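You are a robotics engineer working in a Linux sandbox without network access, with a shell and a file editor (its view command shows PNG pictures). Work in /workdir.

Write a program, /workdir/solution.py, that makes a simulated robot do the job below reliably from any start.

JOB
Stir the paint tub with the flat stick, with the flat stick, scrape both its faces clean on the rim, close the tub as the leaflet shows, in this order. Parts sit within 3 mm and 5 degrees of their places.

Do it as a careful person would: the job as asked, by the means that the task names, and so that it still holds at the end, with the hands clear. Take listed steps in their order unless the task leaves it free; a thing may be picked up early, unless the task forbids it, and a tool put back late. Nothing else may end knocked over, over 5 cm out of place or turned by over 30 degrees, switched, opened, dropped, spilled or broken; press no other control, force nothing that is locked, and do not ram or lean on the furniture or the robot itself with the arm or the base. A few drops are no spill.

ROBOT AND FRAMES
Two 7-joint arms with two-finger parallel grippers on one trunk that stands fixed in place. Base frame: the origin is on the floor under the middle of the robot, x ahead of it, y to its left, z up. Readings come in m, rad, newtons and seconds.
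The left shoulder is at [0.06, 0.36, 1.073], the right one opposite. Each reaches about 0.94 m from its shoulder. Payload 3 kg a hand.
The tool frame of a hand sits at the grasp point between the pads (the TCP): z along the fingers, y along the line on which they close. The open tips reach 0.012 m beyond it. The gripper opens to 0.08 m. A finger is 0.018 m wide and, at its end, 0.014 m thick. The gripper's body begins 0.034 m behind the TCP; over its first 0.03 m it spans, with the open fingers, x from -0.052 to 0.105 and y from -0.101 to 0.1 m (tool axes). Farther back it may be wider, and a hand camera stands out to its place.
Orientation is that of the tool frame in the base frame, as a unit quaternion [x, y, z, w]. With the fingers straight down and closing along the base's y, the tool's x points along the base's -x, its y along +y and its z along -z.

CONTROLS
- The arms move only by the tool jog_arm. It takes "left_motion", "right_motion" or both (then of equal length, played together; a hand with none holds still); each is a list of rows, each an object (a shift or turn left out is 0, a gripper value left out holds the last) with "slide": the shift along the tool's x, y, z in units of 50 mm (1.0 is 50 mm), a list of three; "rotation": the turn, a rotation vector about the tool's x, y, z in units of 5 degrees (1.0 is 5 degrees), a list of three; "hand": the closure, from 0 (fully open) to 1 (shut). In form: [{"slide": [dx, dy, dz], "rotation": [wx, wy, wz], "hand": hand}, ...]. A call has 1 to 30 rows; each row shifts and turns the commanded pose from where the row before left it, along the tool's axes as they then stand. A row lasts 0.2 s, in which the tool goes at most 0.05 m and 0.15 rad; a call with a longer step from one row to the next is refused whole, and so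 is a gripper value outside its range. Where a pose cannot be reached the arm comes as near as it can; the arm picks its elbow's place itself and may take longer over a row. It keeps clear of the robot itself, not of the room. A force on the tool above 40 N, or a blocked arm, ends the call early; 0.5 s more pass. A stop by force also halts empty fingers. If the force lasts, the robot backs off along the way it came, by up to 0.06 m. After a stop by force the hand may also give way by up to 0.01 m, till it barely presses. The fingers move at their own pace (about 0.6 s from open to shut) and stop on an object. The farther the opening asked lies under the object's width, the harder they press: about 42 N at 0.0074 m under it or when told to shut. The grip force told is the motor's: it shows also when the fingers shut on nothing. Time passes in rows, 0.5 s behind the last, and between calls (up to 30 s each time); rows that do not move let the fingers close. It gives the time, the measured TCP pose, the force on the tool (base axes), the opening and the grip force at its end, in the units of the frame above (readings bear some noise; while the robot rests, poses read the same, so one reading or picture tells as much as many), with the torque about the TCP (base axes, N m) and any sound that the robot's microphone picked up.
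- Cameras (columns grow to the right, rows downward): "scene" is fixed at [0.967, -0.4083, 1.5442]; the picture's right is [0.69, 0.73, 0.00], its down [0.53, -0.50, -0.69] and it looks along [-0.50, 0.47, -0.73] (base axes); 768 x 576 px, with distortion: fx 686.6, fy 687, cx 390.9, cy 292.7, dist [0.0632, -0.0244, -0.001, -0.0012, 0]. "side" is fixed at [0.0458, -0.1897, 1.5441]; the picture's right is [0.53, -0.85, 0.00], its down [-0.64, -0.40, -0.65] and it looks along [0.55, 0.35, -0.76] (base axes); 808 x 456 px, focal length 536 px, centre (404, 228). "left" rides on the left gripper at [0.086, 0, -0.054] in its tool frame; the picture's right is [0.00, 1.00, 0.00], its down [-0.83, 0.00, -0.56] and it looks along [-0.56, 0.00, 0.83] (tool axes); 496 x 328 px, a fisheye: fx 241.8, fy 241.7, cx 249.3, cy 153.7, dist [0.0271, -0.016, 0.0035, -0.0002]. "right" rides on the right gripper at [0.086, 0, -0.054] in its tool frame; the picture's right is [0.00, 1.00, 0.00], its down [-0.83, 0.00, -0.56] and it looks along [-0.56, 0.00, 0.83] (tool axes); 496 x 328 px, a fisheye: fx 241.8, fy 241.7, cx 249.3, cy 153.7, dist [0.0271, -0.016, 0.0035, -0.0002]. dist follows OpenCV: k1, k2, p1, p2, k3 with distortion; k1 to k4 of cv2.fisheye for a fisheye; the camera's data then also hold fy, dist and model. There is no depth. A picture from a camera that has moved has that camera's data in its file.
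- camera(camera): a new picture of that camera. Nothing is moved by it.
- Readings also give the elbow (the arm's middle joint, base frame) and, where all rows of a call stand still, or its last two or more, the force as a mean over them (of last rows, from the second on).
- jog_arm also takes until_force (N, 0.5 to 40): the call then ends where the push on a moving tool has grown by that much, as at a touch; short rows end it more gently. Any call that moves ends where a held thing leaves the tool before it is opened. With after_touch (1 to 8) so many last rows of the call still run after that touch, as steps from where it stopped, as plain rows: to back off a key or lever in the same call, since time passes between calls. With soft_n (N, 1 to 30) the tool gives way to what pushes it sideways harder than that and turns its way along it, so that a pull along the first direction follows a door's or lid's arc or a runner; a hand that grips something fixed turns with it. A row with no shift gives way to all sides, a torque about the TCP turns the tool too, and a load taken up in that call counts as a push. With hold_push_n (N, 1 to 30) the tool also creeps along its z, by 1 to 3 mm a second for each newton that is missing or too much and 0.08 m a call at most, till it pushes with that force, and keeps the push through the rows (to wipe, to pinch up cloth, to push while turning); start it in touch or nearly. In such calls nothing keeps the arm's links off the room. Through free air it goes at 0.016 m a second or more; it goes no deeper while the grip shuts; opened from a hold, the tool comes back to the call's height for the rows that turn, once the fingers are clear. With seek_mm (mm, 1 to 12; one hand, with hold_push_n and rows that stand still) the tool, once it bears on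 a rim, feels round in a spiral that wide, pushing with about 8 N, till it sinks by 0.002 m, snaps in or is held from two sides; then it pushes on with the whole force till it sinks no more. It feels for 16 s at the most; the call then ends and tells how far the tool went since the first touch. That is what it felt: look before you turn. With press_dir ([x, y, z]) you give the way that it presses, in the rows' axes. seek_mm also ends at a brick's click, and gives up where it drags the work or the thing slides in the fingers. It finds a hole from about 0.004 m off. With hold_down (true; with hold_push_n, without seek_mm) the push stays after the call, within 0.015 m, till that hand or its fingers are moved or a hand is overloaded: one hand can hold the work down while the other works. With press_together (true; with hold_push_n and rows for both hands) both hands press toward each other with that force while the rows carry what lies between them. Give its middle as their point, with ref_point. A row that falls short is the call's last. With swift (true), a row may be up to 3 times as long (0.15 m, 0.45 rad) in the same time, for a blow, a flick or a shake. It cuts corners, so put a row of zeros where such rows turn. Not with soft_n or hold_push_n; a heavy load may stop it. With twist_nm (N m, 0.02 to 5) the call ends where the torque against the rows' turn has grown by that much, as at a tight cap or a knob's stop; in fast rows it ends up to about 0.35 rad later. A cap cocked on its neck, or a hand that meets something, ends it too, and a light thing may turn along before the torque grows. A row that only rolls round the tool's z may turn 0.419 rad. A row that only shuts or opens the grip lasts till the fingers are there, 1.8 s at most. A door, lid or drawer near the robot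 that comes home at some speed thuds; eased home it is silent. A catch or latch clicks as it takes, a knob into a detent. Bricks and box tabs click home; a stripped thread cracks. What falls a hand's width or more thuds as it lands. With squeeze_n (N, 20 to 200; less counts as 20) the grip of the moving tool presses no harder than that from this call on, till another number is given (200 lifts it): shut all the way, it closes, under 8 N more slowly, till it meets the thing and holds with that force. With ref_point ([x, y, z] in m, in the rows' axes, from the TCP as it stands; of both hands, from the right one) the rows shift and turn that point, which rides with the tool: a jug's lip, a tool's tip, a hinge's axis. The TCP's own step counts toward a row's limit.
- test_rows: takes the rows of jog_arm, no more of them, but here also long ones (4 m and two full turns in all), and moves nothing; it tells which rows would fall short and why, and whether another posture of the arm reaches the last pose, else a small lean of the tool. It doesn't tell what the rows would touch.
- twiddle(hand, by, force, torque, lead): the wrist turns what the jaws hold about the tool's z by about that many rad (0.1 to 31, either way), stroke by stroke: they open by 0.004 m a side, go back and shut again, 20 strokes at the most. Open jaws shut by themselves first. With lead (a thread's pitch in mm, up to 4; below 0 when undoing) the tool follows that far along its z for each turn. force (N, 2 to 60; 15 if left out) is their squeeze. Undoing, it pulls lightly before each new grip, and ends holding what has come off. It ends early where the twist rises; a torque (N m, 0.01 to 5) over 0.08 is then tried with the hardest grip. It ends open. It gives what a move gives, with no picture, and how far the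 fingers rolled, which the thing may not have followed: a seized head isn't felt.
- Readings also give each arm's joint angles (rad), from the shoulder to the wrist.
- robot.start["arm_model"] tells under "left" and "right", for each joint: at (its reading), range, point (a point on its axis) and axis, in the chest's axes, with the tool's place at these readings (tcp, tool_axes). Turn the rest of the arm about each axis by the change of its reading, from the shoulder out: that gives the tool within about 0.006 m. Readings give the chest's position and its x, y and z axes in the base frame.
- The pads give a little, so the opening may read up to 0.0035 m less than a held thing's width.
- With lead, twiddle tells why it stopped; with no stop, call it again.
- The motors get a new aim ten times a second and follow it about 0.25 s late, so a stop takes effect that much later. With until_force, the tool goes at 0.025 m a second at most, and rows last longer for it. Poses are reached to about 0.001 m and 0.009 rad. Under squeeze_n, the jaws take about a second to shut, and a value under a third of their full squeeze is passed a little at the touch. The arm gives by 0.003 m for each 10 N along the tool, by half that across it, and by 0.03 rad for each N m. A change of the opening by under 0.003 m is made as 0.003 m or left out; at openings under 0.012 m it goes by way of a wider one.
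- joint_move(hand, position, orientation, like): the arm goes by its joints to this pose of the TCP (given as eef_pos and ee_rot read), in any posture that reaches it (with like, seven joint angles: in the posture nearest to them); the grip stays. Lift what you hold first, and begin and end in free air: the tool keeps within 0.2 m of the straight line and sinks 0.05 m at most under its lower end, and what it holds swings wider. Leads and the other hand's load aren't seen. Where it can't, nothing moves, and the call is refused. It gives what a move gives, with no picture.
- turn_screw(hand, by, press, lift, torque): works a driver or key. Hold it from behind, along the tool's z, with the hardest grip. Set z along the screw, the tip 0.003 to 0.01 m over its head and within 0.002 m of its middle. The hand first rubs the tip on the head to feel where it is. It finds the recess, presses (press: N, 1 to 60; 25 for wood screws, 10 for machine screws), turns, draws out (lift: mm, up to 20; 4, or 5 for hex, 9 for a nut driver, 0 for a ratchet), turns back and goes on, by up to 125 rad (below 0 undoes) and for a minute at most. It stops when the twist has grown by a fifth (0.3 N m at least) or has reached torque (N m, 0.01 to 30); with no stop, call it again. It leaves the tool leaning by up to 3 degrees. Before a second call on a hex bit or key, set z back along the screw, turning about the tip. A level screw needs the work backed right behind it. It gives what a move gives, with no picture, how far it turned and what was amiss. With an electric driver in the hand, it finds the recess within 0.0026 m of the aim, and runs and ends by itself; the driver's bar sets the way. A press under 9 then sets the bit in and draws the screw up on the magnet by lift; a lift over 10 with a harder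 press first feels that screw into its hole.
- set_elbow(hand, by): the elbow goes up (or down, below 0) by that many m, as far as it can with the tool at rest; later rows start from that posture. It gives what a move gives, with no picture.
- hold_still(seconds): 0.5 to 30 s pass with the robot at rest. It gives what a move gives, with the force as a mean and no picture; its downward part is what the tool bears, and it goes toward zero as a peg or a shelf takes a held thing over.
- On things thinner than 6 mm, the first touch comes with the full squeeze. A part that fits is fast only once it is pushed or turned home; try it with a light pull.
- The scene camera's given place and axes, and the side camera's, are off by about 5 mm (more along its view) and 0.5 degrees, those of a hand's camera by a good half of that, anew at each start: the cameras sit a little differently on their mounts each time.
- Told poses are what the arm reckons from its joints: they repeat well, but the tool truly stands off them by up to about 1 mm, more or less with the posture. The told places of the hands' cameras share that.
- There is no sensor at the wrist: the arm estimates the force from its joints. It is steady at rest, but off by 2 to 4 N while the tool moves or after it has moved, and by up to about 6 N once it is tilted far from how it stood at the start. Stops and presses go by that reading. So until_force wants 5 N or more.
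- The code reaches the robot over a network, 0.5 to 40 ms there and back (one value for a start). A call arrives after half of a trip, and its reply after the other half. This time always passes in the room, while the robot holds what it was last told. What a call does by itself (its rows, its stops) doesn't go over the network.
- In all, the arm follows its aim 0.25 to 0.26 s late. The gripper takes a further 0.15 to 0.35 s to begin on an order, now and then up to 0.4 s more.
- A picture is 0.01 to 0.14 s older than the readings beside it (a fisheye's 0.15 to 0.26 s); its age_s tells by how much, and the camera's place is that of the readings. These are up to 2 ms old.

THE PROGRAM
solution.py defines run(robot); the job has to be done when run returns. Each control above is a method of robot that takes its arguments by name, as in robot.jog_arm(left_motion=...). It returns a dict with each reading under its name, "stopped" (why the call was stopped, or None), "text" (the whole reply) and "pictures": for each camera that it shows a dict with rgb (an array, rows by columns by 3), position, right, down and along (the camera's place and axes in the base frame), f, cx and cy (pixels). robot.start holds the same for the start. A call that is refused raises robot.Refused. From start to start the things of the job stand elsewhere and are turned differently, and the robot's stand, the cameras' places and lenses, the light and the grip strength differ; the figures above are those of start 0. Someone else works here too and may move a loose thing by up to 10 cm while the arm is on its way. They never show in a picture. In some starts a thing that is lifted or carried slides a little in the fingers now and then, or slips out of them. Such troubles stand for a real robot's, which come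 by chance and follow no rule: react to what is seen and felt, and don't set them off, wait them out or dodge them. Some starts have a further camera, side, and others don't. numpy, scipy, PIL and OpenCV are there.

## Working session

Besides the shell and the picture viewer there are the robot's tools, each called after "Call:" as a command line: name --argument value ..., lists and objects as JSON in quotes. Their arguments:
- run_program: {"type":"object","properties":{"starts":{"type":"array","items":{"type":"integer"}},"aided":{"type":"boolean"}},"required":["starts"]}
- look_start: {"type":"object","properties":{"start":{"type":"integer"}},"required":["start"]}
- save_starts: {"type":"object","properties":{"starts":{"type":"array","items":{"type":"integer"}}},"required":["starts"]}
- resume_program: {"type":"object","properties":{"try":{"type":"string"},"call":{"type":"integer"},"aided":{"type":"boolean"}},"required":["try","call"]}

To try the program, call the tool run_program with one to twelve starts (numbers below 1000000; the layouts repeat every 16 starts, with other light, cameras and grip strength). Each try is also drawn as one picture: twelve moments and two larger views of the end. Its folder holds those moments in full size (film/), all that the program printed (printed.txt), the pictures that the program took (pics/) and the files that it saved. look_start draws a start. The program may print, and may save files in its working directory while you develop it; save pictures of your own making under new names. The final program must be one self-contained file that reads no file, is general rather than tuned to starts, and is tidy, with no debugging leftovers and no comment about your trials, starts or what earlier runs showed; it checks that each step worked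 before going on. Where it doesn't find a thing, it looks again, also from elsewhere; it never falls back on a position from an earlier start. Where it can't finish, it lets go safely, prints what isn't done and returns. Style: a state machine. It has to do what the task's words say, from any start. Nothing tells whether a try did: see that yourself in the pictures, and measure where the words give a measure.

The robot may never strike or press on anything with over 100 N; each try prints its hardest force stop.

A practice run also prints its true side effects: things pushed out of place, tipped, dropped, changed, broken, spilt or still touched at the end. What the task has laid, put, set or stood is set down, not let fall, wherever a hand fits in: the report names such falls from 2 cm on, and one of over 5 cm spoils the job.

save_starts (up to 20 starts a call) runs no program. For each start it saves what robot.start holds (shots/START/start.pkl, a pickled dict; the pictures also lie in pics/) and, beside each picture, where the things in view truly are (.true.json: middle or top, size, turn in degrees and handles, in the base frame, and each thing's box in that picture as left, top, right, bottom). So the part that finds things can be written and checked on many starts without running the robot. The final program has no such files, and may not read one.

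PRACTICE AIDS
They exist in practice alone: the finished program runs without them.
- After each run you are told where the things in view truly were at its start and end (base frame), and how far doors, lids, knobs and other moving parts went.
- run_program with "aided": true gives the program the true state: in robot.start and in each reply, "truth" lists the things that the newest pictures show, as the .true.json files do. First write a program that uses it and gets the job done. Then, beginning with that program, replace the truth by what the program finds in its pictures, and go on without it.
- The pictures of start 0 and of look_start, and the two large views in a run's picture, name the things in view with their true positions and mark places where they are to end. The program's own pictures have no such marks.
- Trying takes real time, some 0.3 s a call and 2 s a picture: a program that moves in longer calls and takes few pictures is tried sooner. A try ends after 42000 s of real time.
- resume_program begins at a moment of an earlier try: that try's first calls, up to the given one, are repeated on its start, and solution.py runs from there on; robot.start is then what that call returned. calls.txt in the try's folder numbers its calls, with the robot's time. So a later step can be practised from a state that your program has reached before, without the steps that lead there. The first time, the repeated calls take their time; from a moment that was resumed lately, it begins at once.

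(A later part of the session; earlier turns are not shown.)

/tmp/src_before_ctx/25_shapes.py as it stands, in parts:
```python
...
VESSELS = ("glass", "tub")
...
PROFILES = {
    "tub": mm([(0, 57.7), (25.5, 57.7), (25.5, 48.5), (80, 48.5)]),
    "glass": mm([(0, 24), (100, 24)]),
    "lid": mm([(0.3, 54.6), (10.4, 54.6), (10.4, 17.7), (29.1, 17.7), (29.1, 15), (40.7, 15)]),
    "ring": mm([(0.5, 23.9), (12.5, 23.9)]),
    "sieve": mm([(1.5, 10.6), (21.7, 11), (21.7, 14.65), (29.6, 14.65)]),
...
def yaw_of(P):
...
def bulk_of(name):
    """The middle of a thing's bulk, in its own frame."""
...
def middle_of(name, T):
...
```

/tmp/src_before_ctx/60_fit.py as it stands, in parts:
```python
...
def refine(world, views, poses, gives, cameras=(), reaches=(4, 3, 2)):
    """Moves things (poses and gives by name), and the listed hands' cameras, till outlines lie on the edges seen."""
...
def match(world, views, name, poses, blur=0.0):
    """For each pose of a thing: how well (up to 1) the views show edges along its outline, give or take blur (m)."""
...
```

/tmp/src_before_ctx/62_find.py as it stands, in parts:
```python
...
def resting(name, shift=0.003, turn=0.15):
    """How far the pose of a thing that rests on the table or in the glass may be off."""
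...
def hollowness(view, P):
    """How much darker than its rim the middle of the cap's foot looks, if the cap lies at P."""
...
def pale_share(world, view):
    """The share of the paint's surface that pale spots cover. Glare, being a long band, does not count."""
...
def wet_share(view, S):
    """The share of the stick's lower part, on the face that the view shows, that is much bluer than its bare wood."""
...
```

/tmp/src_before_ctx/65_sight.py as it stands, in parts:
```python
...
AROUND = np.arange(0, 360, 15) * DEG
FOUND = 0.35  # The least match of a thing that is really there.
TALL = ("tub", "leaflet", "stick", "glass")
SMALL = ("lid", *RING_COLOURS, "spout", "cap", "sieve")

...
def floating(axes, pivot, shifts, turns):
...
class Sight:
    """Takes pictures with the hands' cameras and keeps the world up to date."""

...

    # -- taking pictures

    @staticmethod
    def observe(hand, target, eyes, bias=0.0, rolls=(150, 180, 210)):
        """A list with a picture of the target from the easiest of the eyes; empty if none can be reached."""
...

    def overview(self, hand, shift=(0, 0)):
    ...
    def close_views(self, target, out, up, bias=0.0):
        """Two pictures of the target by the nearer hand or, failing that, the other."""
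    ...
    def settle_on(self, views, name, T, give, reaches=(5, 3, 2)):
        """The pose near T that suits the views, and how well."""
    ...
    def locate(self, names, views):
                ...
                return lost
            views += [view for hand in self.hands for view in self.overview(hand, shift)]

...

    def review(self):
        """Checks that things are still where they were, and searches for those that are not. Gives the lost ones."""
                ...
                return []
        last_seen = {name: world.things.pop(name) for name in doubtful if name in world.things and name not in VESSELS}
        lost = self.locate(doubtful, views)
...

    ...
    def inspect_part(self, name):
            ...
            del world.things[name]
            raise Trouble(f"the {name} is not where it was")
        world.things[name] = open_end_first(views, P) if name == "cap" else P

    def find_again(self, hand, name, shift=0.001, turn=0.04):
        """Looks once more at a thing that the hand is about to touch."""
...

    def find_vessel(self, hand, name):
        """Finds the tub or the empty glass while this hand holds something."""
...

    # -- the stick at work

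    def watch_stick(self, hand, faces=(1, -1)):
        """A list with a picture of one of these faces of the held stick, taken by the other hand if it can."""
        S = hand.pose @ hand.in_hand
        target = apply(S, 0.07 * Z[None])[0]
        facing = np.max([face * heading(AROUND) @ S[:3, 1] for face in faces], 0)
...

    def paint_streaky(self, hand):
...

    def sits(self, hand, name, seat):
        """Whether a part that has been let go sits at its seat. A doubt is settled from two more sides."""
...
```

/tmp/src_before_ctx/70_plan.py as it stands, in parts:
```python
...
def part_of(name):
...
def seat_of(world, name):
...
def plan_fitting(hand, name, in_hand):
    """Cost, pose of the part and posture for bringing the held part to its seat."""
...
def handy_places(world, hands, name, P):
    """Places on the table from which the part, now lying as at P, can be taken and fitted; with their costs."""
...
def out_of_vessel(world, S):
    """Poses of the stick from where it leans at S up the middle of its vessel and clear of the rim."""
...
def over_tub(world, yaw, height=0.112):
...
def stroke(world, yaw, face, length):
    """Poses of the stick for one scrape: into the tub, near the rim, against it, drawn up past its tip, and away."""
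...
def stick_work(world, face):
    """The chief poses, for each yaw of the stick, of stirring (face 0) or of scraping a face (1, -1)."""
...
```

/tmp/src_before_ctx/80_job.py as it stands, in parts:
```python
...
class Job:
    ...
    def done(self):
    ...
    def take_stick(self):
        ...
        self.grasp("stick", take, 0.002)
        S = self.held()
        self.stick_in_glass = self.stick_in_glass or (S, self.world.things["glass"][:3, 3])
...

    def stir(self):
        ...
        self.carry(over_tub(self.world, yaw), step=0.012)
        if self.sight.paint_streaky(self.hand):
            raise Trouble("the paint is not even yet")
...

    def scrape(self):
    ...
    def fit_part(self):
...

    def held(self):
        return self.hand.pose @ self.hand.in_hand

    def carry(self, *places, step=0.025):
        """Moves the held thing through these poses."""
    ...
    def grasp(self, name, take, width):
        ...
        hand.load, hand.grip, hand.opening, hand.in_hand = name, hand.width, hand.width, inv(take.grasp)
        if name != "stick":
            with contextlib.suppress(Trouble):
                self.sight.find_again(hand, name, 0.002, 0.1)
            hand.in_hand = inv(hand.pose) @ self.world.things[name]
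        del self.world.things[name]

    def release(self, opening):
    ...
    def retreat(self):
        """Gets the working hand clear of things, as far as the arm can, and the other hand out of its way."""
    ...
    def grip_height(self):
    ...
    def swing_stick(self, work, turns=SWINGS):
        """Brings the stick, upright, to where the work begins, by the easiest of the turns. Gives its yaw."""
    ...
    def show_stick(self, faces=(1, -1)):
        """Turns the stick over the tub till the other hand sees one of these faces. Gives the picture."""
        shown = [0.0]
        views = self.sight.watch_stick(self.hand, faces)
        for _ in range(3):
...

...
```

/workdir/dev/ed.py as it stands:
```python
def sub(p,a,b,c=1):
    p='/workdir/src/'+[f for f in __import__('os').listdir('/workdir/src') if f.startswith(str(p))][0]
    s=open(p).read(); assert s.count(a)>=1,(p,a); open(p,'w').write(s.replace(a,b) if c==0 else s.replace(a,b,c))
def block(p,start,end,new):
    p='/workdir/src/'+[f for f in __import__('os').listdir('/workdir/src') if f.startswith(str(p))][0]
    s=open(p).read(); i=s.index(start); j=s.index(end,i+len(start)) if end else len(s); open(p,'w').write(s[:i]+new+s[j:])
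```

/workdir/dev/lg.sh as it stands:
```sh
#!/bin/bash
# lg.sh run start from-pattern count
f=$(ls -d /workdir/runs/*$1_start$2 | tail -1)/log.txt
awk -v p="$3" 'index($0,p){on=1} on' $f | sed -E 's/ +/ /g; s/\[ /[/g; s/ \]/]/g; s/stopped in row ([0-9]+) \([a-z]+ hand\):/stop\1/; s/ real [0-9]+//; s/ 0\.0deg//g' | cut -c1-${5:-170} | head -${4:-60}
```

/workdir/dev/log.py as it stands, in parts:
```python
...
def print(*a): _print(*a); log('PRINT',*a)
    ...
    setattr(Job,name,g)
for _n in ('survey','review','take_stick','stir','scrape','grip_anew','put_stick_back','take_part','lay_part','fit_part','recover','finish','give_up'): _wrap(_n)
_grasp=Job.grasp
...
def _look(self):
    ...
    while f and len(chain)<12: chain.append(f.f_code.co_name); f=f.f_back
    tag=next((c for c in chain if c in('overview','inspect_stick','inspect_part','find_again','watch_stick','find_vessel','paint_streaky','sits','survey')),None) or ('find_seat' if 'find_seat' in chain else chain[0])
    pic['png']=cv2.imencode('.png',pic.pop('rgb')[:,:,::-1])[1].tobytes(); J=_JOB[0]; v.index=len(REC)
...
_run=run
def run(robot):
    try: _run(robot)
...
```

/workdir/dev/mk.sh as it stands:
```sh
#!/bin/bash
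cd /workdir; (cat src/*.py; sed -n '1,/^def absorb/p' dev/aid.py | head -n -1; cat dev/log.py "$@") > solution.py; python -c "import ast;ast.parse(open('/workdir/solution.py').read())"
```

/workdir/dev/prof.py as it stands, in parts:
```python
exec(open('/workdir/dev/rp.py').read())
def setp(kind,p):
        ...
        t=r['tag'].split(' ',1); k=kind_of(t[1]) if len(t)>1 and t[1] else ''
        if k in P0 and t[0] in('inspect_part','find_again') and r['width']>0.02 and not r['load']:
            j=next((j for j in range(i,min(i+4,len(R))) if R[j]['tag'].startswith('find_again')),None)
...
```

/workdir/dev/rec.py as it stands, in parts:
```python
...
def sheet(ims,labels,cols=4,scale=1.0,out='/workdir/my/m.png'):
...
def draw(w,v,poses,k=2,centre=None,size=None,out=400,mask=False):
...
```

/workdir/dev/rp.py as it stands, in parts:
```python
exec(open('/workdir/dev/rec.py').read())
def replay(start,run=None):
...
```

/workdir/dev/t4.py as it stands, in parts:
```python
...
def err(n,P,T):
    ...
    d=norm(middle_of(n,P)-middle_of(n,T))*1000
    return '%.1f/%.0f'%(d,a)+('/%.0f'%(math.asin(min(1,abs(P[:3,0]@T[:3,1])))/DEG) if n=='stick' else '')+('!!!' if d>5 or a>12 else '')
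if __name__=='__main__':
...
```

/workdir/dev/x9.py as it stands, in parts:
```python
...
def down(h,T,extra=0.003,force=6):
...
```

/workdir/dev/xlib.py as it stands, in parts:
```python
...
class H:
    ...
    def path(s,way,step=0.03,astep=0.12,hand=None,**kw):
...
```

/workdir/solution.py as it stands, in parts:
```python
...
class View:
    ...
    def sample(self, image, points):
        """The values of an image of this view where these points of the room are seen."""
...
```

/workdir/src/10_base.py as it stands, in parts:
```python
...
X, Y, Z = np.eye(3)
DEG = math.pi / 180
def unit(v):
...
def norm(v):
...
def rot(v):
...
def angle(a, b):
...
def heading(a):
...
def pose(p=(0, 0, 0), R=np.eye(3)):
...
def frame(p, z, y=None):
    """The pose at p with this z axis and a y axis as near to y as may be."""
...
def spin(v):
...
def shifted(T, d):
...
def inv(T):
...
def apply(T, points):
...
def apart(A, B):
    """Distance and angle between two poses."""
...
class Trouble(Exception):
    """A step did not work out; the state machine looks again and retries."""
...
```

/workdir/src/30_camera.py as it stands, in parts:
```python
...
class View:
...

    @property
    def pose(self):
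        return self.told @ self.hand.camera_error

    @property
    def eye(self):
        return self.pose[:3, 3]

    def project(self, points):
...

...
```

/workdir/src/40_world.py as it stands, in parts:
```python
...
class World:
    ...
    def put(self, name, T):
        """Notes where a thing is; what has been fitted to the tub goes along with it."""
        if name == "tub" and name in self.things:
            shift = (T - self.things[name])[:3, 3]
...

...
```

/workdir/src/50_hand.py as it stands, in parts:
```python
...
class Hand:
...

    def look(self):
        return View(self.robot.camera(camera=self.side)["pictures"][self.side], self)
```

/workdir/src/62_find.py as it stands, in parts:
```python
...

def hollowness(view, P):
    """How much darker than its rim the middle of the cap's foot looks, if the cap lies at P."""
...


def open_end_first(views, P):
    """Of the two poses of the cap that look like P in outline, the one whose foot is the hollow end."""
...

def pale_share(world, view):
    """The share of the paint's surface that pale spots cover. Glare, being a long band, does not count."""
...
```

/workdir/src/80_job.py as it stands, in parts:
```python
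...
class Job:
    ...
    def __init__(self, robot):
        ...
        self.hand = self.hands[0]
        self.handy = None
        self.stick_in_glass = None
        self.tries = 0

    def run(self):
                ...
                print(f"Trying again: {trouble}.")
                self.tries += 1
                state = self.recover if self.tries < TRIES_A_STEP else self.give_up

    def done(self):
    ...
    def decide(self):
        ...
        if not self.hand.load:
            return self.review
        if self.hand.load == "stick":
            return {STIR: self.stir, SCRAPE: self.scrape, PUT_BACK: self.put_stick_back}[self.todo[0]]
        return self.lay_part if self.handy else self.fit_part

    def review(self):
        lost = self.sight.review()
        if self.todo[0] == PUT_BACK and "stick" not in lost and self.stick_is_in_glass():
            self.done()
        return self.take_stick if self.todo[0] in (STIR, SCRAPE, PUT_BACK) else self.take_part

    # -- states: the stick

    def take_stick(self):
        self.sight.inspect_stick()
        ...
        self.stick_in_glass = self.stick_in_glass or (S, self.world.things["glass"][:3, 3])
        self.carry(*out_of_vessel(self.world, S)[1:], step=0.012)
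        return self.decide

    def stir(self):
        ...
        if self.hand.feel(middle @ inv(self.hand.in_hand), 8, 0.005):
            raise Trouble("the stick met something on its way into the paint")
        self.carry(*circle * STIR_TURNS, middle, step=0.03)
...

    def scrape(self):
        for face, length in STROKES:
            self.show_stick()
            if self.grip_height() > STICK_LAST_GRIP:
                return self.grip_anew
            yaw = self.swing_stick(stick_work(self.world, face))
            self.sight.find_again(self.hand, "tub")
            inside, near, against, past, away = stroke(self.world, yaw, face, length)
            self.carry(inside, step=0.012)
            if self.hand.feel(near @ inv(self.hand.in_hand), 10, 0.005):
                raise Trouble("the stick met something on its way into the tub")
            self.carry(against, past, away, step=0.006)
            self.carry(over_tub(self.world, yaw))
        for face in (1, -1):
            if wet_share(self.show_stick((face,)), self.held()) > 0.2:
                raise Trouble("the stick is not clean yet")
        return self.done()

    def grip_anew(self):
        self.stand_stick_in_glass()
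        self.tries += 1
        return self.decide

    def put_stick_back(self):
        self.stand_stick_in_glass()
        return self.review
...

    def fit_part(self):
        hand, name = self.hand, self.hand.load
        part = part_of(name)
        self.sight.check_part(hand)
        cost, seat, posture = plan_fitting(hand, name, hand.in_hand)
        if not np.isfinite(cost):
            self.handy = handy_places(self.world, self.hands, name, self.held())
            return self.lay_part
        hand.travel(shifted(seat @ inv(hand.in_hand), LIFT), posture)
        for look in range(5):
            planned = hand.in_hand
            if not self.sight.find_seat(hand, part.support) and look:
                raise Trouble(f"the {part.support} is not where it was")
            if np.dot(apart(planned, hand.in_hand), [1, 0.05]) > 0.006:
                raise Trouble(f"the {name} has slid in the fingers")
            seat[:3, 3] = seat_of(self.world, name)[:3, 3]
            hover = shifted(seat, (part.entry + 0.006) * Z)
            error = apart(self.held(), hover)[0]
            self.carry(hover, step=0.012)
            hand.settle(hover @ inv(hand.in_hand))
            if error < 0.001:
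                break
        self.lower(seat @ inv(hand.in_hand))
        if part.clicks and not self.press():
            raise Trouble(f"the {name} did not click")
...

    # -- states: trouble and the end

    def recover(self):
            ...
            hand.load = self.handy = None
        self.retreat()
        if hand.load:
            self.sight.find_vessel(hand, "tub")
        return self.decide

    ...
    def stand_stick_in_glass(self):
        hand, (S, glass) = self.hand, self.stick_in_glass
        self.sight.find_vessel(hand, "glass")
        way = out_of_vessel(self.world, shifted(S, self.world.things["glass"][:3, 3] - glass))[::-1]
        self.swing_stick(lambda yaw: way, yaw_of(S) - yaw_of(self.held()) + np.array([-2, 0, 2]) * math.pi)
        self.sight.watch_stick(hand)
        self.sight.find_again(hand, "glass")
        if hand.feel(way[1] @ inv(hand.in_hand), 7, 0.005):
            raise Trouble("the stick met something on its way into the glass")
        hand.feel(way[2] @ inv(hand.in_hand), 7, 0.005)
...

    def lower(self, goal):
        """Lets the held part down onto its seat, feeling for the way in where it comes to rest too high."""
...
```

Call:
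run_program --starts '[0]' --aided true

```text
start 0: the program ran to its end; ended at 53 s after 78 calls; force stops 0; side effects: none; picture: runs/022_start0/film.png
truly, at the start (base frame, m): flat stick middle [0.682, 0.089, 0.849], turned -80.0 degrees; paint tub middle [0.56, 0.018, 0.786], turned 0.0 degrees; purple ring middle [0.409, 0.037, 0.746], turned 7.0 degrees; sieve middle [0.513, 0.142, 0.755], turned -89.0 degrees; tub lid middle [0.416, -0.095, 0.76], turned 171.0 degrees; spout middle [0.774, -0.023, 0.76], turned -125.0 degrees; spout cap middle [0.708, -0.084, 0.748], turned 80.0 degrees; leaflet middle [0.516, 0.347, 0.873], turned -9.0 degrees; yellow ring middle [0.375, 0.133, 0.746], turned 0.0 degrees; drip glass middle [0.685, 0.072, 0.79], turned 10.0 degrees; green ring middle [0.335, 0.053, 0.746], turned 0.0 degrees
truly, at the end (base frame, m): flat stick middle [0.682, 0.089, 0.849], turned -80.0 degrees; paint tub middle [0.56, 0.018, 0.786], turned 0.0 degrees; purple ring middle [0.409, 0.037, 0.746], turned 7.0 degrees; sieve middle [0.513, 0.142, 0.755], turned -89.0 degrees; tub lid middle [0.416, -0.095, 0.76], turned 171.0 degrees; spout middle [0.774, -0.023, 0.76], turned -125.0 degrees; spout cap middle [0.708, -0.084, 0.748], turned 80.0 degrees; green ring middle [0.335, 0.053, 0.746], turned 0.0 degrees; drip glass middle [0.685, 0.072, 0.79], turned 10.0 degrees; yellow ring middle [0.375, 0.133, 0.746], turned 0.0 degrees
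joint t move end 3.0 age 0.204
   image shift [-0.58  0.34] told [ 0.1 -0.2  0. ] 0.11 deg
   image shift [0.03 0.01] told [0. 0. 0.] 0.01 deg
joint t move end 8.0 age 0.181
   image shift [-0.48 -0.71] told [ 0.  -0.3 -0.3] 0.14 deg
   image shift [-0.01  0.  ] told [0.1 0.  0. ] 0.00 deg
joint t move end 14.1 age 0.18
   image shift [-0.13  0.16] told [ 0.  -0.3  0. ] 0.09 deg
   image shift [ 0.01 -0.01] told [0. 0. 0.] 0.00 deg
joint t move end 19.2 age 0.187
   image shift [0.48 0.09] told [-0.2 -0.1 -0.2] 0.07 deg
   image shift [-0.01  0.  ] told [0. 0. 0.] 0.00 deg
glide12 t move end 23.8 age 0.175
   image shift [-0.19  0.  ] told [-0.2  0.1 -0.2] 0.04 deg
   image shift [-0.01  0.05] told [0. 0. 0.] 0.01 deg
glide25 t move end 27.8 age 0.199
   image shift [1.35 0.5 ] told [-0.2 -0.2  0.2] 0.09 deg
   image shift [ 0.03 -0.02] told [0. 0. 0.] 0.00 deg
glide12 t move end 32.3 age 0.187
   image shift [-0.21 -0.03] told [ 0.1 -0.3  0.3] 0.08 deg
   image shift [0.02 0.01] told [0. 0. 0.] 0.01 deg
glide25 t move end 36.5 age 0.176
   image shift [ 0.34 -0.49] told [-0.1  0.   0.1] 0.09 deg
   image shift [-0.03 -0.05] told [0.1 0.  0. ] 0.00 deg
glide12 t move end 41.1 age 0.188
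   image shift [0.38 0.24] told [-0.2  0.1 -0.2] 0.02 deg
   image shift [-0.02 -0.03] told [0.  0.  0.1] 0.01 deg
glide25 t move end 45.2 age 0.177
   image shift [-0.7   0.01] told [0.1 0.1 0. ] 0.01 deg
   image shift [0.   0.04] told [0. 0. 0.] 0.00 deg
feel t move end 50.0 age 0.175
   image shift [-0.1   0.25] told [-0.4  0.1  0. ] 0.04 deg
   image shift [ 0.02 -0.01] told [ 0.   0.  -0.1] 0.00 deg
```

```bash
cd /workdir; cat > /tmp/e.py <<'E'
import sys; sys.path.insert(0,'/workdir/dev')
from ed import *
sub(50,'''    def look(self):
''','''    def look(self):
        """A picture by this hand's camera. Pictures lag behind the readings, so the arm comes to rest first."""
        self.call("hold_still", seconds=0.5)
''')
# ---- sight
sub(65,'''    # -- taking pictures

''','''    @property
    def lookers(self):
        """The hands that may roam over the table: both or, while one holds something, only that one."""
        return sorted([hand for hand in self.hands if not hand.other.load], key=lambda hand: hand.parked)

    # -- taking pictures

''')
sub(65,'''views += [view for hand in self.hands for view in self.overview(hand, shift)]''','''views += [view for hand in self.lookers for view in self.overview(hand, shift)]''')
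block(65,'''    def review(self):''','''        last_seen =''','''    def review(self, names=TALL + SMALL):
        """Checks that things are still where they were, and searches for those that are not. Gives the lost ones."""
        world, views = self.world, []
        doubtful = [name for name in names if name not in world.stack[1:]]
        for hand in self.lookers:
            views += self.overview(hand)
            doubtful = [name for name in doubtful if not self.still_there(views, name)]
            if not doubtful:
                return []
''')
sub(65,'''    def review(self,''','''    def still_there(self, views, name):
        """Whether the views show a thing where it was. A vessel that has been nudged is followed."""
        if name not in self.world.things:
            return False
        T = self.world.things[name]
        if name in VESSELS:
            nudged, score = fit(self.world, views, name, [T], resting(name))
            if score >= FOUND and apart(T, nudged)[0] > 0.003:
                self.world.put(name, nudged)
            return score >= FOUND
        return match(self.world, views, name, T[None], 0.002)[0] >= FOUND

    def review(self,''')
sub(65,'''            raise Trouble(f"the {name} is not where it was")
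        self.world.put(name, P)
''','''            raise Missing(f"the {name} is not where it was")
        self.world.put(name, P)
''')
block(65,'''    def find_vessel''','''    # -- the stick at work''','')
block(65,'''        S = hand.pose @ hand.in_hand
        target''','''    def sits(''','''        target = apply(hand.held, 0.07 * Z[None])[0]
        facing = np.max([face * heading(AROUND) @ hand.held[:3, 1] for face in faces], 0)
        eyes = target + 0.27 * heading(AROUND[facing > 0.4]) + 0.11 * Z
        with self.world.supposing("stick", hand.held):
            views = self.observe(hand.other, target, eyes, 3 * (1 - facing[facing > 0.4]))
            hand.other.park()
        if not views:
            return []
        tool, along = hand.pose, hand.in_hand[:3, 2]
        guesses = [tool @ spin(Y * turn * DEG) @ shifted(hand.in_hand, -slide * along)
                   for turn in range(-12, 13, 2) for slide in np.arange(-0.003, 0.031, 0.003)]
        S, score = fit(self.world, views, "stick", guesses, floating(tool[:3, :3], 0.18, (1.5, 0, 1.5), (0, 1, 0)))
        if score < FOUND:
            return []
        slide = (inv(S) @ tool - inv(hand.in_hand))[2, 3]
        hand.in_hand = inv(tool) @ S @ pose(Z * (slide if slide < LEAST_SLIDE else 0))
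        return views

    # -- the parts at work

    def check_part(self, hand):
        """Checks that the part sits in the hand as before, or finds how far it has slid down. Gives the picture."""
        if not hand.holds():
            raise Trouble(f"the {hand.load} has left the {hand.side} hand")
        name, view, tool = hand.load, hand.look(), hand.pose
        plumb = frame(tool[:3, 3], tool[:3, 1] * tool[2, 1] - Z, tool[:3, 1])
        pivot = inv(hand.in_hand)[2, 3]
        score = self.settle_on([view], name, hand.held, floating(plumb[:3, :3], pivot, (0.3, 0.3, 0.3), (0, 0.5, 0)), (2,))[1]
        guesses = [plumb @ pose(Z * slide, rot(Y * turn * DEG)) @ inv(plumb) @ hand.held
                   for slide in np.arange(0, 0.016, 0.0015) for turn in range(-20, 21, 5)]
        give = floating(plumb[:3, :3], pivot, (0.1, 0.3, 1), (0, 2, 0))
        slid, better = fit(self.world, [view], name, guesses, give, (0.0015, 0.0008))
        if better > max(score / 0.6, 0.5):
            hand.in_hand = inv(tool) @ slid
        return view

    def find_seat(self, hand, support):
        """Finds the support in one picture with the part that is to go onto it. Tells whether it was seen."""
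        view, T = self.check_part(hand), self.world.things[support]
        found, score = self.settle_on([view], support, T, resting(support, 0.001, 0.02))
        if score < 0.7 * FOUND:
            return False
        ray = unit(T[:3, 3] + PROFILES[support][-1, 0] * Z - view.eye)
        if ray[2] > -0.5:  # So flat a view tells little about distance.
            level = unit(ray * (X + Y))
            found = shifted(found, level * (level @ (T - found)[:3, 3]))
        self.world.put(support, found)
        return True

''')
sub(65,'''FOUND = 0.35  # The least match of a thing that is really there.
''','''FOUND = 0.35  # The least match of a thing that is really there.
LEAST_SLIDE = 0.005  # The least slide of the held stick that a picture tells for certain.
''')
# ---- job
s=open('/workdir/src/80_job.py').read()
s=s.replace('self.held()','self.hand.held').replace('''    def held(self):
        return self.hand.pose @ self.hand.in_hand

''','')
open('/workdir/src/80_job.py','w').write(s)
sub(80,'''        if self.sight.paint_streaky(self.hand):''','''        if pale_share(self.world, self.hand.look()) > 0.02:''')
sub(80,'''        if name != "stick":
            with contextlib.suppress(Trouble):
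                self.sight.find_again(hand, name, 0.002, 0.1)
            hand.in_hand = inv(hand.pose) @ self.world.things[name]
        del self.world.things[name]
''','''        self.taken_from = self.world.things.pop(name)
''')
sub(80,'''        shown = [0.0]
''','')
E
python /tmp/e.py; sed -n '/def sits/,$p' src/65_sight.py; dev/lg.sh 020 49 "does not sit" 3 200; grep -B8 "does not sit" runs/020_start49/log.txt | sed -E 's/ +/ /g' | cut -c1-170
```

```text
    def sits(self, hand, name, seat):
        """Whether a part that has been let go sits at its seat. A doubt is settled from two more sides."""
        views = [hand.look()]
        for _ in range(2):
            P, score = self.settle_on(views, name, seat, floating(np.eye(3), 0, (1.5, 1.5, 1.5), (2, 2, 0)), (7, 5, 3, 2))
            if score >= FOUND and norm(P[:3, 3] - seat[:3, 3]) < 0.003 and angle(P[:3, 2], Z) < 5 * DEG:
                self.world.things[name] = pose([*P[:2, 3], seat[2, 3]])
                return True
            if len(views) == 1:
                views += self.close_views(middle_of(name, seat), 0.12, 0.12)
        return False
PRINT Trying again: the cap does not sit in its place.
> recover ['cap'] t 1012.5
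> review ['cap'] t 1012.5
 fit #156 cap 0.83 [0.511 0.0204 0.9063] err [ -0.1 2.3 -12.2] 20.9deg
 held #156 was 0.76 err [ -0.4 1.7 -13.2] 21.0deg 
 settle #156 spout 0.61 moved [-0. -0.3 0. ] 0.0deg err [ 0.6 1.5 -0.5] 0.0deg
 l t 972.8 [0.5124 0.014 0.9161] F [ 0.9 -1.4 -1.1] w 0.016 stopped in row 9 (left hand): the force on the too 
 l t 982.0 [0.5108 0.0165 0.9044] F [-0.2 -2.6 0.3] w 0.016 stopped in row 5 (left hand): it sank and bears ag ['the left tool went since the first touch: [-0.0017, 0.002
 l t 991.9 [0.5121 0.0131 0.8976] F [-3.9 -1.8 29.9] w 0.0156 ['heard: snap']
 settle #157 cap 0.82 moved [-0.1 -3. 0.7] 0.9deg err [ 0.5 -0.5 0.2] 0.9deg
 settle #157-159 cap 0.71 moved [-0.3 -2.7 -1.1] 1.2deg err [ 0.3 -0.2 -1.6] 1.2deg
PRINT Trying again: the cap does not sit in its place.
```

```bash
cd /workdir; cat > /tmp/e.py <<'E'
import sys; sys.path.insert(0,'/workdir/dev')
from ed import *
sub(65,'''        if ray[2] > -0.5:  # So flat a view tells little about distance.''','''        if ray[2] > -0.5 and score < 1.6 * FOUND:  # So flat and poor a view tells little about distance.''')
block(65,'''    def sits(''',None,'''    def sits(self, hand, name, seat):
        """Whether a part that has been let go sits at its seat. A doubt is settled from two more sides."""
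        views = [hand.look()]
        for _ in range(2):
            P, score = self.settle_on(views, name, seat, floating(np.eye(3), 0, (1.5, 1.5, 1), (2, 2, 0)), (7, 5, 3, 2))
            if score >= 0.85 * FOUND and norm((P - seat)[:3, 3]) < 0.006 and angle(P[:3, 2], Z) < 10 * DEG:
                return True
            if len(views) == 1:
                views += self.close_views(middle_of(name, seat), 0.12, 0.12)
        return False
''')
sub(40,'''        """Notes where a thing is; what has been fitted to the tub goes along with it."""
        if name == "tub" and name in self.things:''','''        """Notes where a thing is. The tub and what has been fitted to it go together."""
        if name in self.stack and name in self.things:''')
sub(80,'''        self.handy = None
        self.stick_in_glass = None
''','''        self.strokes = []
        self.handy = self.taken_from = self.stick_in_glass = None
        self.missing = False
''')
sub(80,'''                self.tries += 1
                state = self.recover if''','''                self.tries += 1
                self.missing |= isinstance(trouble, Missing)
                state = self.recover if''')
sub(80,'''            return self.review
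        if self.hand.load == "stick":''','''            return self.review
        if self.missing:
            return self.find_vessels
        if self.hand.load == "stick":''')
sub(80,'''        lost = self.sight.review()
''','''        lost = self.sight.review()
        self.missing = False
''')
sub(80,'''    # -- states: the stick

''','''    def find_vessels(self):
        aim, posture = self.hand.aim, self.hand.joints
        self.sight.review(VESSELS)
        self.missing = False
        self.hand.travel(aim, posture)
        return self.decide

    # -- states: the stick

''')
sub(80,'''        self.carry(*out_of_vessel(self.world, S)[1:], step=0.012)
''','''        self.strokes = list(STROKES)
        self.carry(*out_of_vessel(self.world, S)[1:], step=0.012)
''')
block(80,'''    def scrape(self):''','''    def grip_anew''','''    def scrape(self):
        if not self.strokes:
            return self.check_stick
        face, length = self.strokes[0]
        self.show_stick()
        if self.grip_height() > STICK_LAST_GRIP:
            return self.grip_anew
        yaw = self.swing_stick(stick_work(self.world, face))
        self.sight.find_again(self.hand, "tub")
        inside, near, against, past, away = stroke(self.world, yaw, face, length)
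        self.carry(inside, step=0.012)
        if self.hand.feel(near @ inv(self.hand.in_hand), 10, 0.005):
            raise Missing("the stick met something on its way into the tub")
        self.carry(against, past, away, step=0.006)
        self.strokes.pop(0)
        self.carry(over_tub(self.world, yaw))
        return self.scrape

    def check_stick(self):
        if any(wet_share(self.show_stick((face,)), self.hand.held) > 0.2 for face in (1, -1)):
            self.strokes = list(STROKES)
            raise Trouble("the stick is not clean yet")
        return self.done()

''')
sub(80,'''raise Trouble("the stick met something on its way into the paint")''','''raise Missing("the stick met something on its way into the paint")''')
sub(80,'''raise Trouble("the stick met something on its way into the glass")''','''raise Missing("the stick met something on its way into the glass")''')
block(80,'''    def fit_part(self):''','''    # -- states: trouble''','''    def fit_part(self):
        hand, name = self.hand, self.hand.load
        self.sight.check_part(hand)
        cost, seat, posture = plan_fitting(hand, name, hand.in_hand)
        if np.isfinite(cost):
            hand.travel(shifted(seat @ inv(hand.in_hand), LIFT), posture)
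            seat = self.line_up(seat)
            hand.clicked = False
            if self.lower(seat) and (not part_of(name).clicks or self.press()):
                return self.leave_part
        self.handy = handy_places(self.world, self.hands, name, self.taken_from)
        raise Trouble(f"the {name} does not go home from this grasp")

    def leave_part(self):
        hand, name = self.hand, self.hand.load
        seat = seat_of(self.world, name)
        self.release(hand.grip + JAW_ROOM)
        if not self.sight.sits(hand, name, seat):
            raise Trouble(f"the {name} does not sit in its place")
        self.world.things[name] = seat
        self.world.stack.append(name)
        return self.done()

''')
sub(80,'''        self.retreat()
        if hand.load:
            self.sight.find_vessel(hand, "tub")
''','''        self.retreat()
''')
sub(80,'''        self.sight.find_vessel(hand, "glass")
        way = out_of_vessel(self.world, shifted(S, self.world.things["glass"][:3, 3] - glass))[::-1]
        self.swing_stick(lambda yaw: way, yaw_of(S) - yaw_of(self.hand.held) + np.array([-2, 0, 2]) * math.pi)
        self.sight.watch_stick(hand)
        self.sight.find_again(hand, "glass")
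        if hand.feel(way[1] @ inv(hand.in_hand), 7, 0.005):
''','''
        def way_in():
            return out_of_vessel(self.world, shifted(S, self.world.things["glass"][:3, 3] - glass))[::-1]

        self.swing_stick(lambda yaw: way_in(), yaw_of(S) - yaw_of(hand.held) + np.array([-2, 0, 2]) * math.pi)
        self.sight.watch_stick(hand)
        self.sight.find_again(hand, "glass")
        way = way_in()
        self.carry(way[0], step=0.012)
        if hand.feel(way[1] @ inv(hand.in_hand), 7, 0.005):
''')
block(80,'''    def lower(self, goal):''','''def run(robot)''','''    def line_up(self, seat):
        """Brings the held part to just over its seat, looking at both on the way. Gives the seat as found."""
        hand, part, seen = self.hand, part_of(self.hand.load), False
        for _ in range(4):
            planned = hand.in_hand
            seen |= self.sight.find_seat(hand, part.support)
            if apart(planned, hand.in_hand)[1] > 6 * DEG:
                raise Trouble(f"the {hand.load} has turned in the fingers")
            seat = pose(seat_of(self.world, hand.load)[:3, 3], seat[:3, :3])
            hover = shifted(seat, (part.entry + 0.006) * Z)
            error = apart(hand.held, hover)[0]
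            self.carry(hover, step=0.012)
            hand.settle(hover @ inv(hand.in_hand))
            if error < 0.001:
                break
        if not seen:
            raise Missing(f"the {part.support} is not where it was")
        return seat

    def lower(self, seat):
        """Lets the held part down, feeling for the way in where it comes to rest too high. Tells whether it went in."""
        hand, part = self.hand, part_of(self.hand.load)

        def height():
            return hand.held[2, 3] - seat[2, 3]

        if not hand.feel(shifted(hand.aim, -(height() + 0.007) * Z), 8, 0.003):
            raise Missing(f"the {part.support} is not under the {hand.load}")
        if height() > 0.003 and not hand.clicked:
            hand.jog([{}] * 5, hold_push_n=8, seek_mm=4, press_dir=(hand.aim[:3, :3].T @ -Z).tolist())
            hand.aim = hand.pose
            hand.feel(shifted(hand.aim, -(height() + 0.003) * Z), 8, 0.003)
        return hand.clicked or height() < min(part.entry - 0.005, 0.01)

    def press(self):
        """Pushes the held part straight down, harder and harder, till it clicks. Tells whether it did."""
        hand = self.hand
        unloaded = hand.read("force")[2]
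        for _ in range(14):
            if hand.clicked or hand.read("force")[2] - unloaded > 32:
                break
            if hand.send([shifted(hand.aim, -0.002 * Z)], 0.001)["stopped"]:
                break
        hand.send([shifted(hand.pose, -0.001 * Z)], 0.004)
        return hand.clicked


''')
E
python /tmp/e.py; sed -i "s/'scrape','grip_anew'/'scrape','check_stick','find_vessels','leave_part','grip_anew'/; s/'find_vessel','paint_streaky'/'stir'/" dev/log.py; dev/mk.sh
cat > /tmp/s.py <<'E'
exec(open('/workdir/dev/rp.py').read())
rng=np.random.default_rng(0)
class H:
    def __init__(s,r,ih): s.r=r; s.load=r['load']; s.pose=r['tool']; s.in_hand=ih; s.side='x'
    held=property(lambda s: s.pose@s.in_hand)
    def holds(s): return True
    def look(s): return s.r['v']
for s in range(48,54):
    R=replay(s,20); seenn={}
    for r in R:
        n=r['load']
        if not n or n=='stick' or n in r['things'] or r['h'].load is None or r['tag'].startswith('find_vessel'): continue
        seenn[n]=seenn.get(n,0)+1
        if seenn[n]>3: continue
        S=Sight(r['w'],[]); out=[]
        for slide in (0,0.003,0.006,0.01):
            T=r['tool']; g=unit(T[:3,1]*T[2,1]-Z)
            h=H(r,inv(T)@shifted(T@r['nominal'],-slide*g)); b=h.in_hand; S.check_part(h)
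            out.append('-' if h.in_hand is b else '%.1f/%.0f'%(norm(middle_of(n,h.in_hand)-middle_of(n,r['nominal']))*1000,angle(h.in_hand[:3,2],r['nominal'][:3,2])/DEG))
        print(s,r['k'],n[-5:],' '.join(out),end=' | ')
    print()
E
time python /tmp/s.py
```

```text
48 76 lid - 1.1/1 1.1/1 1.1/2 | 48 77 lid - - - - | 48 78 lid - - 1.1/2 1.1/2 | 48 88  ring - 0.8/1 0.9/1 0.9/1 | 48 89  ring - 0.8/1 0.8/1 0.8/1 | 48 90  ring - 0.7/1 0.7/1 0.7/1 | 48 100 sieve - 1.2/0 1.2/1 1.2/0 | 48 101 sieve - 1.1/0 1.1/0 1.1/0 | 48 102 sieve - 1.0/1 0.9/1 0.9/1 | 48 113 spout - - - - | 48 114 spout - 0.5/1 0.4/2 - | 48 115 spout - - - - | 48 148 cap - - - - | 48 149 cap - - 1.2/7 2.2/8 | 48 150 cap - - 0.8/0 1.3/1 | 
49 67 lid - 0.6/1 0.6/1 0.6/1 | 49 68 lid - - 0.3/0 - | 49 69 lid - - 1.0/3 1.1/3 | 49 79  ring - 1.1/0 1.1/0 1.1/0 | 49 80  ring - 0.6/0 0.7/0 0.5/0 | 49 81  ring - 0.8/0 0.8/1 0.8/0 | 49 91 sieve - 1.0/1 1.0/1 0.9/1 | 49 92 sieve - 2.3/1 2.2/0 2.3/0 | 49 93 sieve - 2.5/0 2.4/0 2.2/0 | 49 120 spout - - - - | 49 121 spout - 0.8/0 0.8/0 0.8/0 | 49 122 spout - - - - | 49 132 cap - 3.9/19 3.3/18 3.1/18 | 49 133 cap - - 6.2/19 - | 49 137 cap - - - - | 
50 66 lid - - 1.0/3 0.9/2 | 50 67 lid - - 1.2/2 1.0/1 | 50 68 lid - - 1.1/2 1.1/2 | 50 81  ring - 0.8/1 0.7/1 0.7/1 | 50 82  ring - 0.6/0 0.7/0 0.7/0 | 50 83  ring - 0.5/1 0.5/1 0.5/1 | 50 94 sieve - - 1.8/1 1.7/1 | 50 95 sieve - - 1.6/1 1.5/1 | 50 96 sieve - - 1.7/1 1.6/1 | 50 116 spout - - 2.4/3 - | 50 117 spout - 0.7/0 0.7/0 0.8/0 | 50 118 spout - - - 0.7/3 | 50 130 cap - - - - | 50 142 cap - - - - | 50 143 cap - - 2.3/22 2.4/12 | 
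51 49 lid - - 0.3/2 0.3/3 | 51 50 lid - - 0.6/1 0.7/4 | 51 51 lid - - 0.7/3 0.3/1 | 51 61  ring - 0.7/0 0.7/0 0.9/0 | 51 62  ring - 0.5/0 0.5/1 0.5/0 | 51 63  ring - 0.6/0 0.5/0 0.5/0 | 51 75 sieve - - - - | 51 76 sieve - - - - | 51 77 sieve - - - - | 51 90 spout - - 3.2/8 3.5/10 | 51 110 spout - - 0.8/1 2.7/2 | 51 111 spout - 0.3/0 0.4/0 0.4/0 | 
52 49 lid - - - - | 52 50 lid - - - - | 52 51 lid - - - 0.4/0 | 52 61  ring - 0.2/0 0.3/0 0.2/0 | 52 62  ring - 0.4/0 0.4/0 0.4/0 | 52 63  ring - 0.7/0 0.8/0 0.8/0 | 52 73 sieve - 0.8/0 0.8/1 0.8/1 | 52 74 sieve - 1.0/0 1.0/0 1.0/0 | 52 75 sieve - 0.8/1 0.8/1 0.8/0 | 52 94 spout - - 1.2/2 1.7/3 | 52 95 spout - 1.1/0 1.1/0 1.0/0 | 52 96 spout - 1.0/0 - 1.0/1 | 52 107 cap - - - 7.6/20 | 52 108 cap - - 0.5/5 0.7/2 | 52 109 cap - 0.7/11 0.6/12 1.2/14 | 
53 74 lid - 0.3/1 0.3/1 0.3/1 | 53 75 lid - - 0.7/0 0.4/2 | 53 76 lid - - 0.3/1 0.2/2 | 53 86  ring - 0.8/0 0.8/0 0.8/0 | 53 87  ring - 0.9/0 0.9/0 0.9/0 | 53 88  ring - 0.9/0 0.9/0 0.9/1 | 53 98 sieve - - 1.8/4 1.7/0 | 53 99 sieve - 2.5/6 2.0/4 1.8/1 | 53 100 sieve - 1.7/1 1.7/1 1.7/0 | 53 111 spout - - - - | 53 112 spout - 1.2/1 1.1/1 1.1/1 | 53 113 spout - - - - | 53 129 cap - - 0.9/0 0.6/0 | 53 141 cap - 0.8/14 1.5/15 2.4/12 | 53 142 cap - - 0.7/16 1.3/13 | 
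real	0m55.898s
user	0m52.879s
sys	0m2.563s
```

```bash
cd /workdir; cat > /tmp/e.py <<'E'
import sys; sys.path.insert(0,'/workdir/dev')
from ed import *
block(65,'''        plumb = frame(''','''        if better >''','''        plumb = frame(tool[:3, 3], tool[:3, 1] * tool[2, 1] - Z, tool[:3, 1])[:3, :3]
        score = self.settle_on([view], name, hand.held, floating(plumb, 0, (0.3, 0.3, 0.3), (0, 0, 0)), (2,))[1]
        guesses = [shifted(hand.held, slide * plumb[:, 2]) for slide in np.arange(0, 0.018, 0.001)]
        slid, better = fit(self.world, [view], name, guesses, floating(plumb, 0, (0.1, 0.3, 1), (0, 0, 0)), (0.001,))
''')
sub(65,'''if better > max(score / 0.6, 0.5):''','''if better > max(score / 0.6, 0.45):''')
sub(80,'''            planned = hand.in_hand
''','')
sub(80,'''            if apart(planned, hand.in_hand)[1] > 6 * DEG:
                raise Trouble(f"the {hand.load} has turned in the fingers")
''','')
E
python /tmp/e.py; python /tmp/s.py | sed 's/\/0//g'
cat > /tmp/h.py <<'E'
exec(open('/workdir/dev/rp.py').read())
ims=[];labs=[]
for s in range(48,54):
    R=replay(s,20)
    rs=[r for r in R if r['tag'].endswith('cap') and r['tag'].startswith(('inspect_part','find_again')) and not r['load'] and abs(r['truth']['cap'][2,2])<0.2][:5]
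    for r in rs:
        v,w=r['v'],r['w']; T=r['truth']['cap']
        P=refine(w,[v],{'cap':T},{'cap':resting('cap',0.002,0.05)},reaches=(5,3,2))['cap']
        for e,end in enumerate([P,P@pose(2*bulk_of('cap'),rot(Y*math.pi))]):
            c=unit(v.eye-end[:3,3])@end[:3,2]
            if c<-0.2:
                ims.append(draw(w,v,{},centre=middle_of('cap',P),size=0.02,out=130)); labs.append('%d %s %.2f'%(s,'oc'[e],hollowness(v,end)))
                print(s,r['k'],'open' if e==0 else 'closed','cos %.2f'%c,'%.2f'%hollowness(v,end))
sheet(ims,labs,8)
E
python /tmp/h.py
```

```text
48 76 lid - 1.2 1.2 1.2 | 48 77 lid - - - - | 48 78 lid - - 1.1 1.1 | 48 88  ring - 0.8 0.8 0.8 | 48 89  ring - 0.8 0.8 0.8 | 48 90  ring - 0.7 0.7 0.7 | 48 100 sieve - 1.2 1.2 1.2 | 48 101 sieve - 1.1 1.1 1.1 | 48 102 sieve - 0.9 0.9 0.9 | 48 113 spout - - 0.6 0.6 | 48 114 spout - 0.6 0.6 0.6 | 48 115 spout - 0.3 0.3 0.3 | 48 148 cap - 0.7 0.7 0.7 | 48 149 cap - - - 1.1 | 48 150 cap - - 0.9 0.9 | 
49 67 lid - 0.4 0.4 0.4 | 49 68 lid - - 0.4 0.4 | 49 69 lid - - 0.3 0.3 | 49 79  ring - 1.1 1.1 1.1 | 49 80  ring - 0.6 0.6 0.6 | 49 81  ring - 0.7 0.7 0.7 | 49 91 sieve - 1.0 1.0 1.0 | 49 92 sieve - 2.3 2.3 2.3 | 49 93 sieve - 2.3 2.3 2.3 | 49 120 spout - - 0.7 0.7 | 49 121 spout - 0.7 0.7 0.7 | 49 122 spout - 0.6 0.6 0.6 | 49 132 cap - 0.4 0.4 0.4 | 49 133 cap - - 0.7 0.7 | 49 137 cap - - 0.3 0.3 | 
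50 66 lid - - 0.9 0.9 | 50 67 lid - - 1.2 1.2 | 50 68 lid - - 1.1 1.1 | 50 81  ring - 0.7 0.7 0.7 | 50 82  ring - 0.6 0.6 0.6 | 50 83  ring - 0.5 0.5 0.5 | 50 94 sieve - - 1.7 1.7 | 50 95 sieve - - 1.5 1.5 | 50 96 sieve - - 1.6 1.6 | 50 116 spout - - 0.7 0.7 | 50 117 spout - 0.7 0.7 0.7 | 50 118 spout - 0.1 0.1 0.1 | 50 130 cap - - - - | 50 142 cap - - - - | 50 143 cap - - 1.7 1.7 | 
51 49 lid - - 0.6 0.6 | 51 50 lid - - 0.7 0.7 | 51 51 lid - - 0.6 0.6 | 51 61  ring - 0.9 0.9 0.9 | 51 62  ring - 0.4 0.4 0.4 | 51 63  ring - 0.6 0.6 0.6 | 51 75 sieve - - - - | 51 76 sieve - - - - | 51 77 sieve - - - - | 51 90 spout 3.5 3.4 3.4 - | 51 110 spout - - 0.5 0.5 | 51 111 spout - 0.4 0.4 0.4 | 
52 49 lid - - - - | 52 50 lid - - 0.6 0.6 | 52 51 lid - - 0.3 0.3 | 52 61  ring - 0.2 0.2 0.2 | 52 62  ring - 0.5 0.5 0.5 | 52 63  ring - 0.8 0.8 0.8 | 52 73 sieve - 0.8 0.8 0.8 | 52 74 sieve - 1.0 1.0 1.0 | 52 75 sieve - 0.8 0.8 0.8 | 52 94 spout - - 1.0 1.0 | 52 95 spout - 1.1 1.1 1.1 | 52 96 spout - 1.0 1.0 1.0 | 52 107 cap - - - 0.8 | 52 108 cap - - 0.6 0.6 | 52 109 cap - - 0.7 0.7 | 
53 74 lid - 0.2 0.2 0.2 | 53 75 lid - - 0.6 0.6 | 53 76 lid - - 0.6 0.6 | 53 86  ring - 0.7 0.7 0.7 | 53 87  ring - 0.9 0.9 0.9 | 53 88  ring - 0.9 0.9 0.9 | 53 98 sieve - - 1.6 1.6 | 53 99 sieve - 1.8 1.8 1.8 | 53 100 sieve - 1.7 1.7 1.7 | 53 111 spout - - - - | 53 112 spout - 1.2 1.2 1.2 | 53 113 spout - 1.2 1.2 1.2 | 53 129 cap - - 0.9 0.9 | 53 141 cap - 1.9 1.9 1.9 | 53 142 cap - - 0.7 0.7 | 
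48 143 open cos -0.59 0.46
48 144 closed cos -0.59 0.01
48 145 closed cos -0.59 0.11
48 146 closed cos -0.68 0.08
49 127 open cos -0.60 0.35
49 128 closed cos -0.60 0.05
49 129 closed cos -0.73 0.04
49 130 closed cos -0.80 0.01
50 125 open cos -0.61 0.73
50 126 closed cos -0.62 0.15
52 102 open cos -0.59 0.25
52 103 closed cos -0.59 0.02
53 119 open cos -0.59 0.25
53 120 closed cos -0.56 0.01
53 124 open cos -0.60 0.27
53 125 closed cos -0.56 0.00
```

View /workdir/my/m.png

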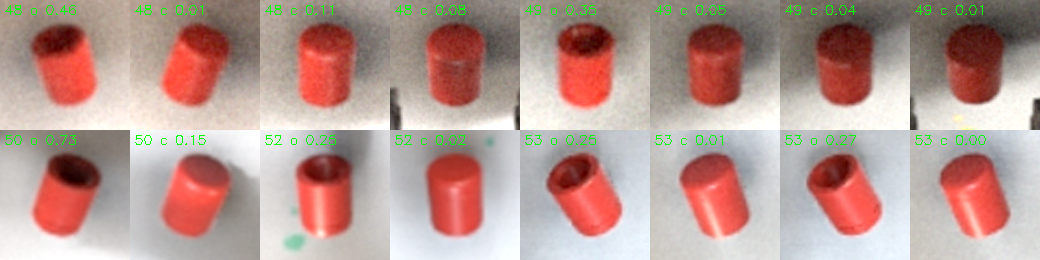

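```bash
cd /workdir; cat > /tmp/e.py <<'E'
import sys; sys.path.insert(0,'/workdir/dev')
from ed import *
block(62,'''def hollowness''','''def pale_share''','''def hollowness(world, view, P):
    """How much darker than its rim the middle of the cap's foot looks, if the cap lies near P."""
    P = refine(world, [view], {"cap": P}, {"cap": resting("cap", 0.001, 0.03)})["cap"]
    circle = heading(np.arange(0, 360, 15) * DEG)
    rim, middle = (view.sample(view.colour, apply(P, np.vstack([r * circle for r in radii])))[:, 0]
                   for radii in ([0.0068], [0.0015, 0.003, 0.004]))
    return float(np.median(rim) - np.percentile(middle, 20))


def open_end_first(world, views, P):
    """Of the two poses of the cap that look like P in outline, the one whose foot is the hollow end."""
    ends = [P, P @ pose(2 * bulk_of("cap"), rot(Y * math.pi))]
    votes = [sum(hollowness(world, view, end) - 0.22 for view in views
                 if unit(view.eye - end[:3, 3]) @ end[:3, 2] < -0.35) for end in ends]
    return ends[np.argmax(votes)]


''')
sub(65,'open_end_first(views, P)','open_end_first(world, views, P)')
E
python /tmp/e.py; sed -i 's/hollowness(v,end)/hollowness(w,v,end)/g' /tmp/h.py; python /tmp/h.py | tr '\n' ';'; dev/mk.sh; python - <<'E'
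import ast,sys
src=open('/workdir/solution.py').read()
import builtins
t=ast.parse(src)
names={n.id for n in ast.walk(t) if isinstance(n,ast.Name) and isinstance(n.ctx,ast.Load)}
defs={n.id for n in ast.walk(t) if isinstance(n,ast.Name) and isinstance(n.ctx,ast.Store)}|{n.name for n in ast.walk(t) if isinstance(n,(ast.FunctionDef,ast.ClassDef))}|{a.arg for n in ast.walk(t) if isinstance(n,ast.arguments) for a in n.args+n.kwonlyargs+[x for x in (n.vararg,n.kwarg) if x]}|{(a.asname or a.name) for n in ast.walk(t) if isinstance(n,(ast.Import,ast.ImportFrom)) for a in n.names}|{n.name for n in ast.walk(t) if isinstance(n,ast.ExceptHandler)}
print(names-defs-set(dir(builtins)))
E
grep -n "paint_streaky\|find_vessel(" src/*; grep -n "_ws\|_cp\|_so" dev/log.py | head -3
```

```text
48 143 open cos -0.59 0.46;48 144 closed cos -0.59 0.07;48 145 closed cos -0.59 0.13;48 146 closed cos -0.68 0.12;49 127 open cos -0.60 0.42;49 128 closed cos -0.60 0.09;49 129 closed cos -0.73 0.09;49 130 closed cos -0.80 0.05;50 125 open cos -0.61 0.75;50 126 closed cos -0.62 0.19;52 102 open cos -0.59 0.29;52 103 closed cos -0.59 0.03;53 119 open cos -0.59 0.29;53 120 closed cos -0.56 0.04;53 124 open cos -0.60 0.32;53 125 closed cos -0.56 0.02;set()
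47:_so=Sight.settle_on
49:    P,s=_so(self,views,name,T,*a,**k); log('      settle',_ix(views),name,'%.2f'%s,'moved',np.round((middle_of(name,P)-middle_of(name,T))*1000,1),'%.1fdeg'%(angle(P[:3,2],T[:3,2])/DEG),_err(name,P)); return P,s
57:_ws=Sight.watch_stick
```

```bash
cd /workdir; cat > dev/quick.py <<'E'
STIR_TURNS=1; STROKES=STROKES[:2]
_ps=pale_share
def pale_share(*a): _ps(*a); return 0
_wsh=wet_share
def wet_share(*a): _wsh(*a); return 0
E
dev/mk.sh dev/quick.py
```

```text
(no output)
```

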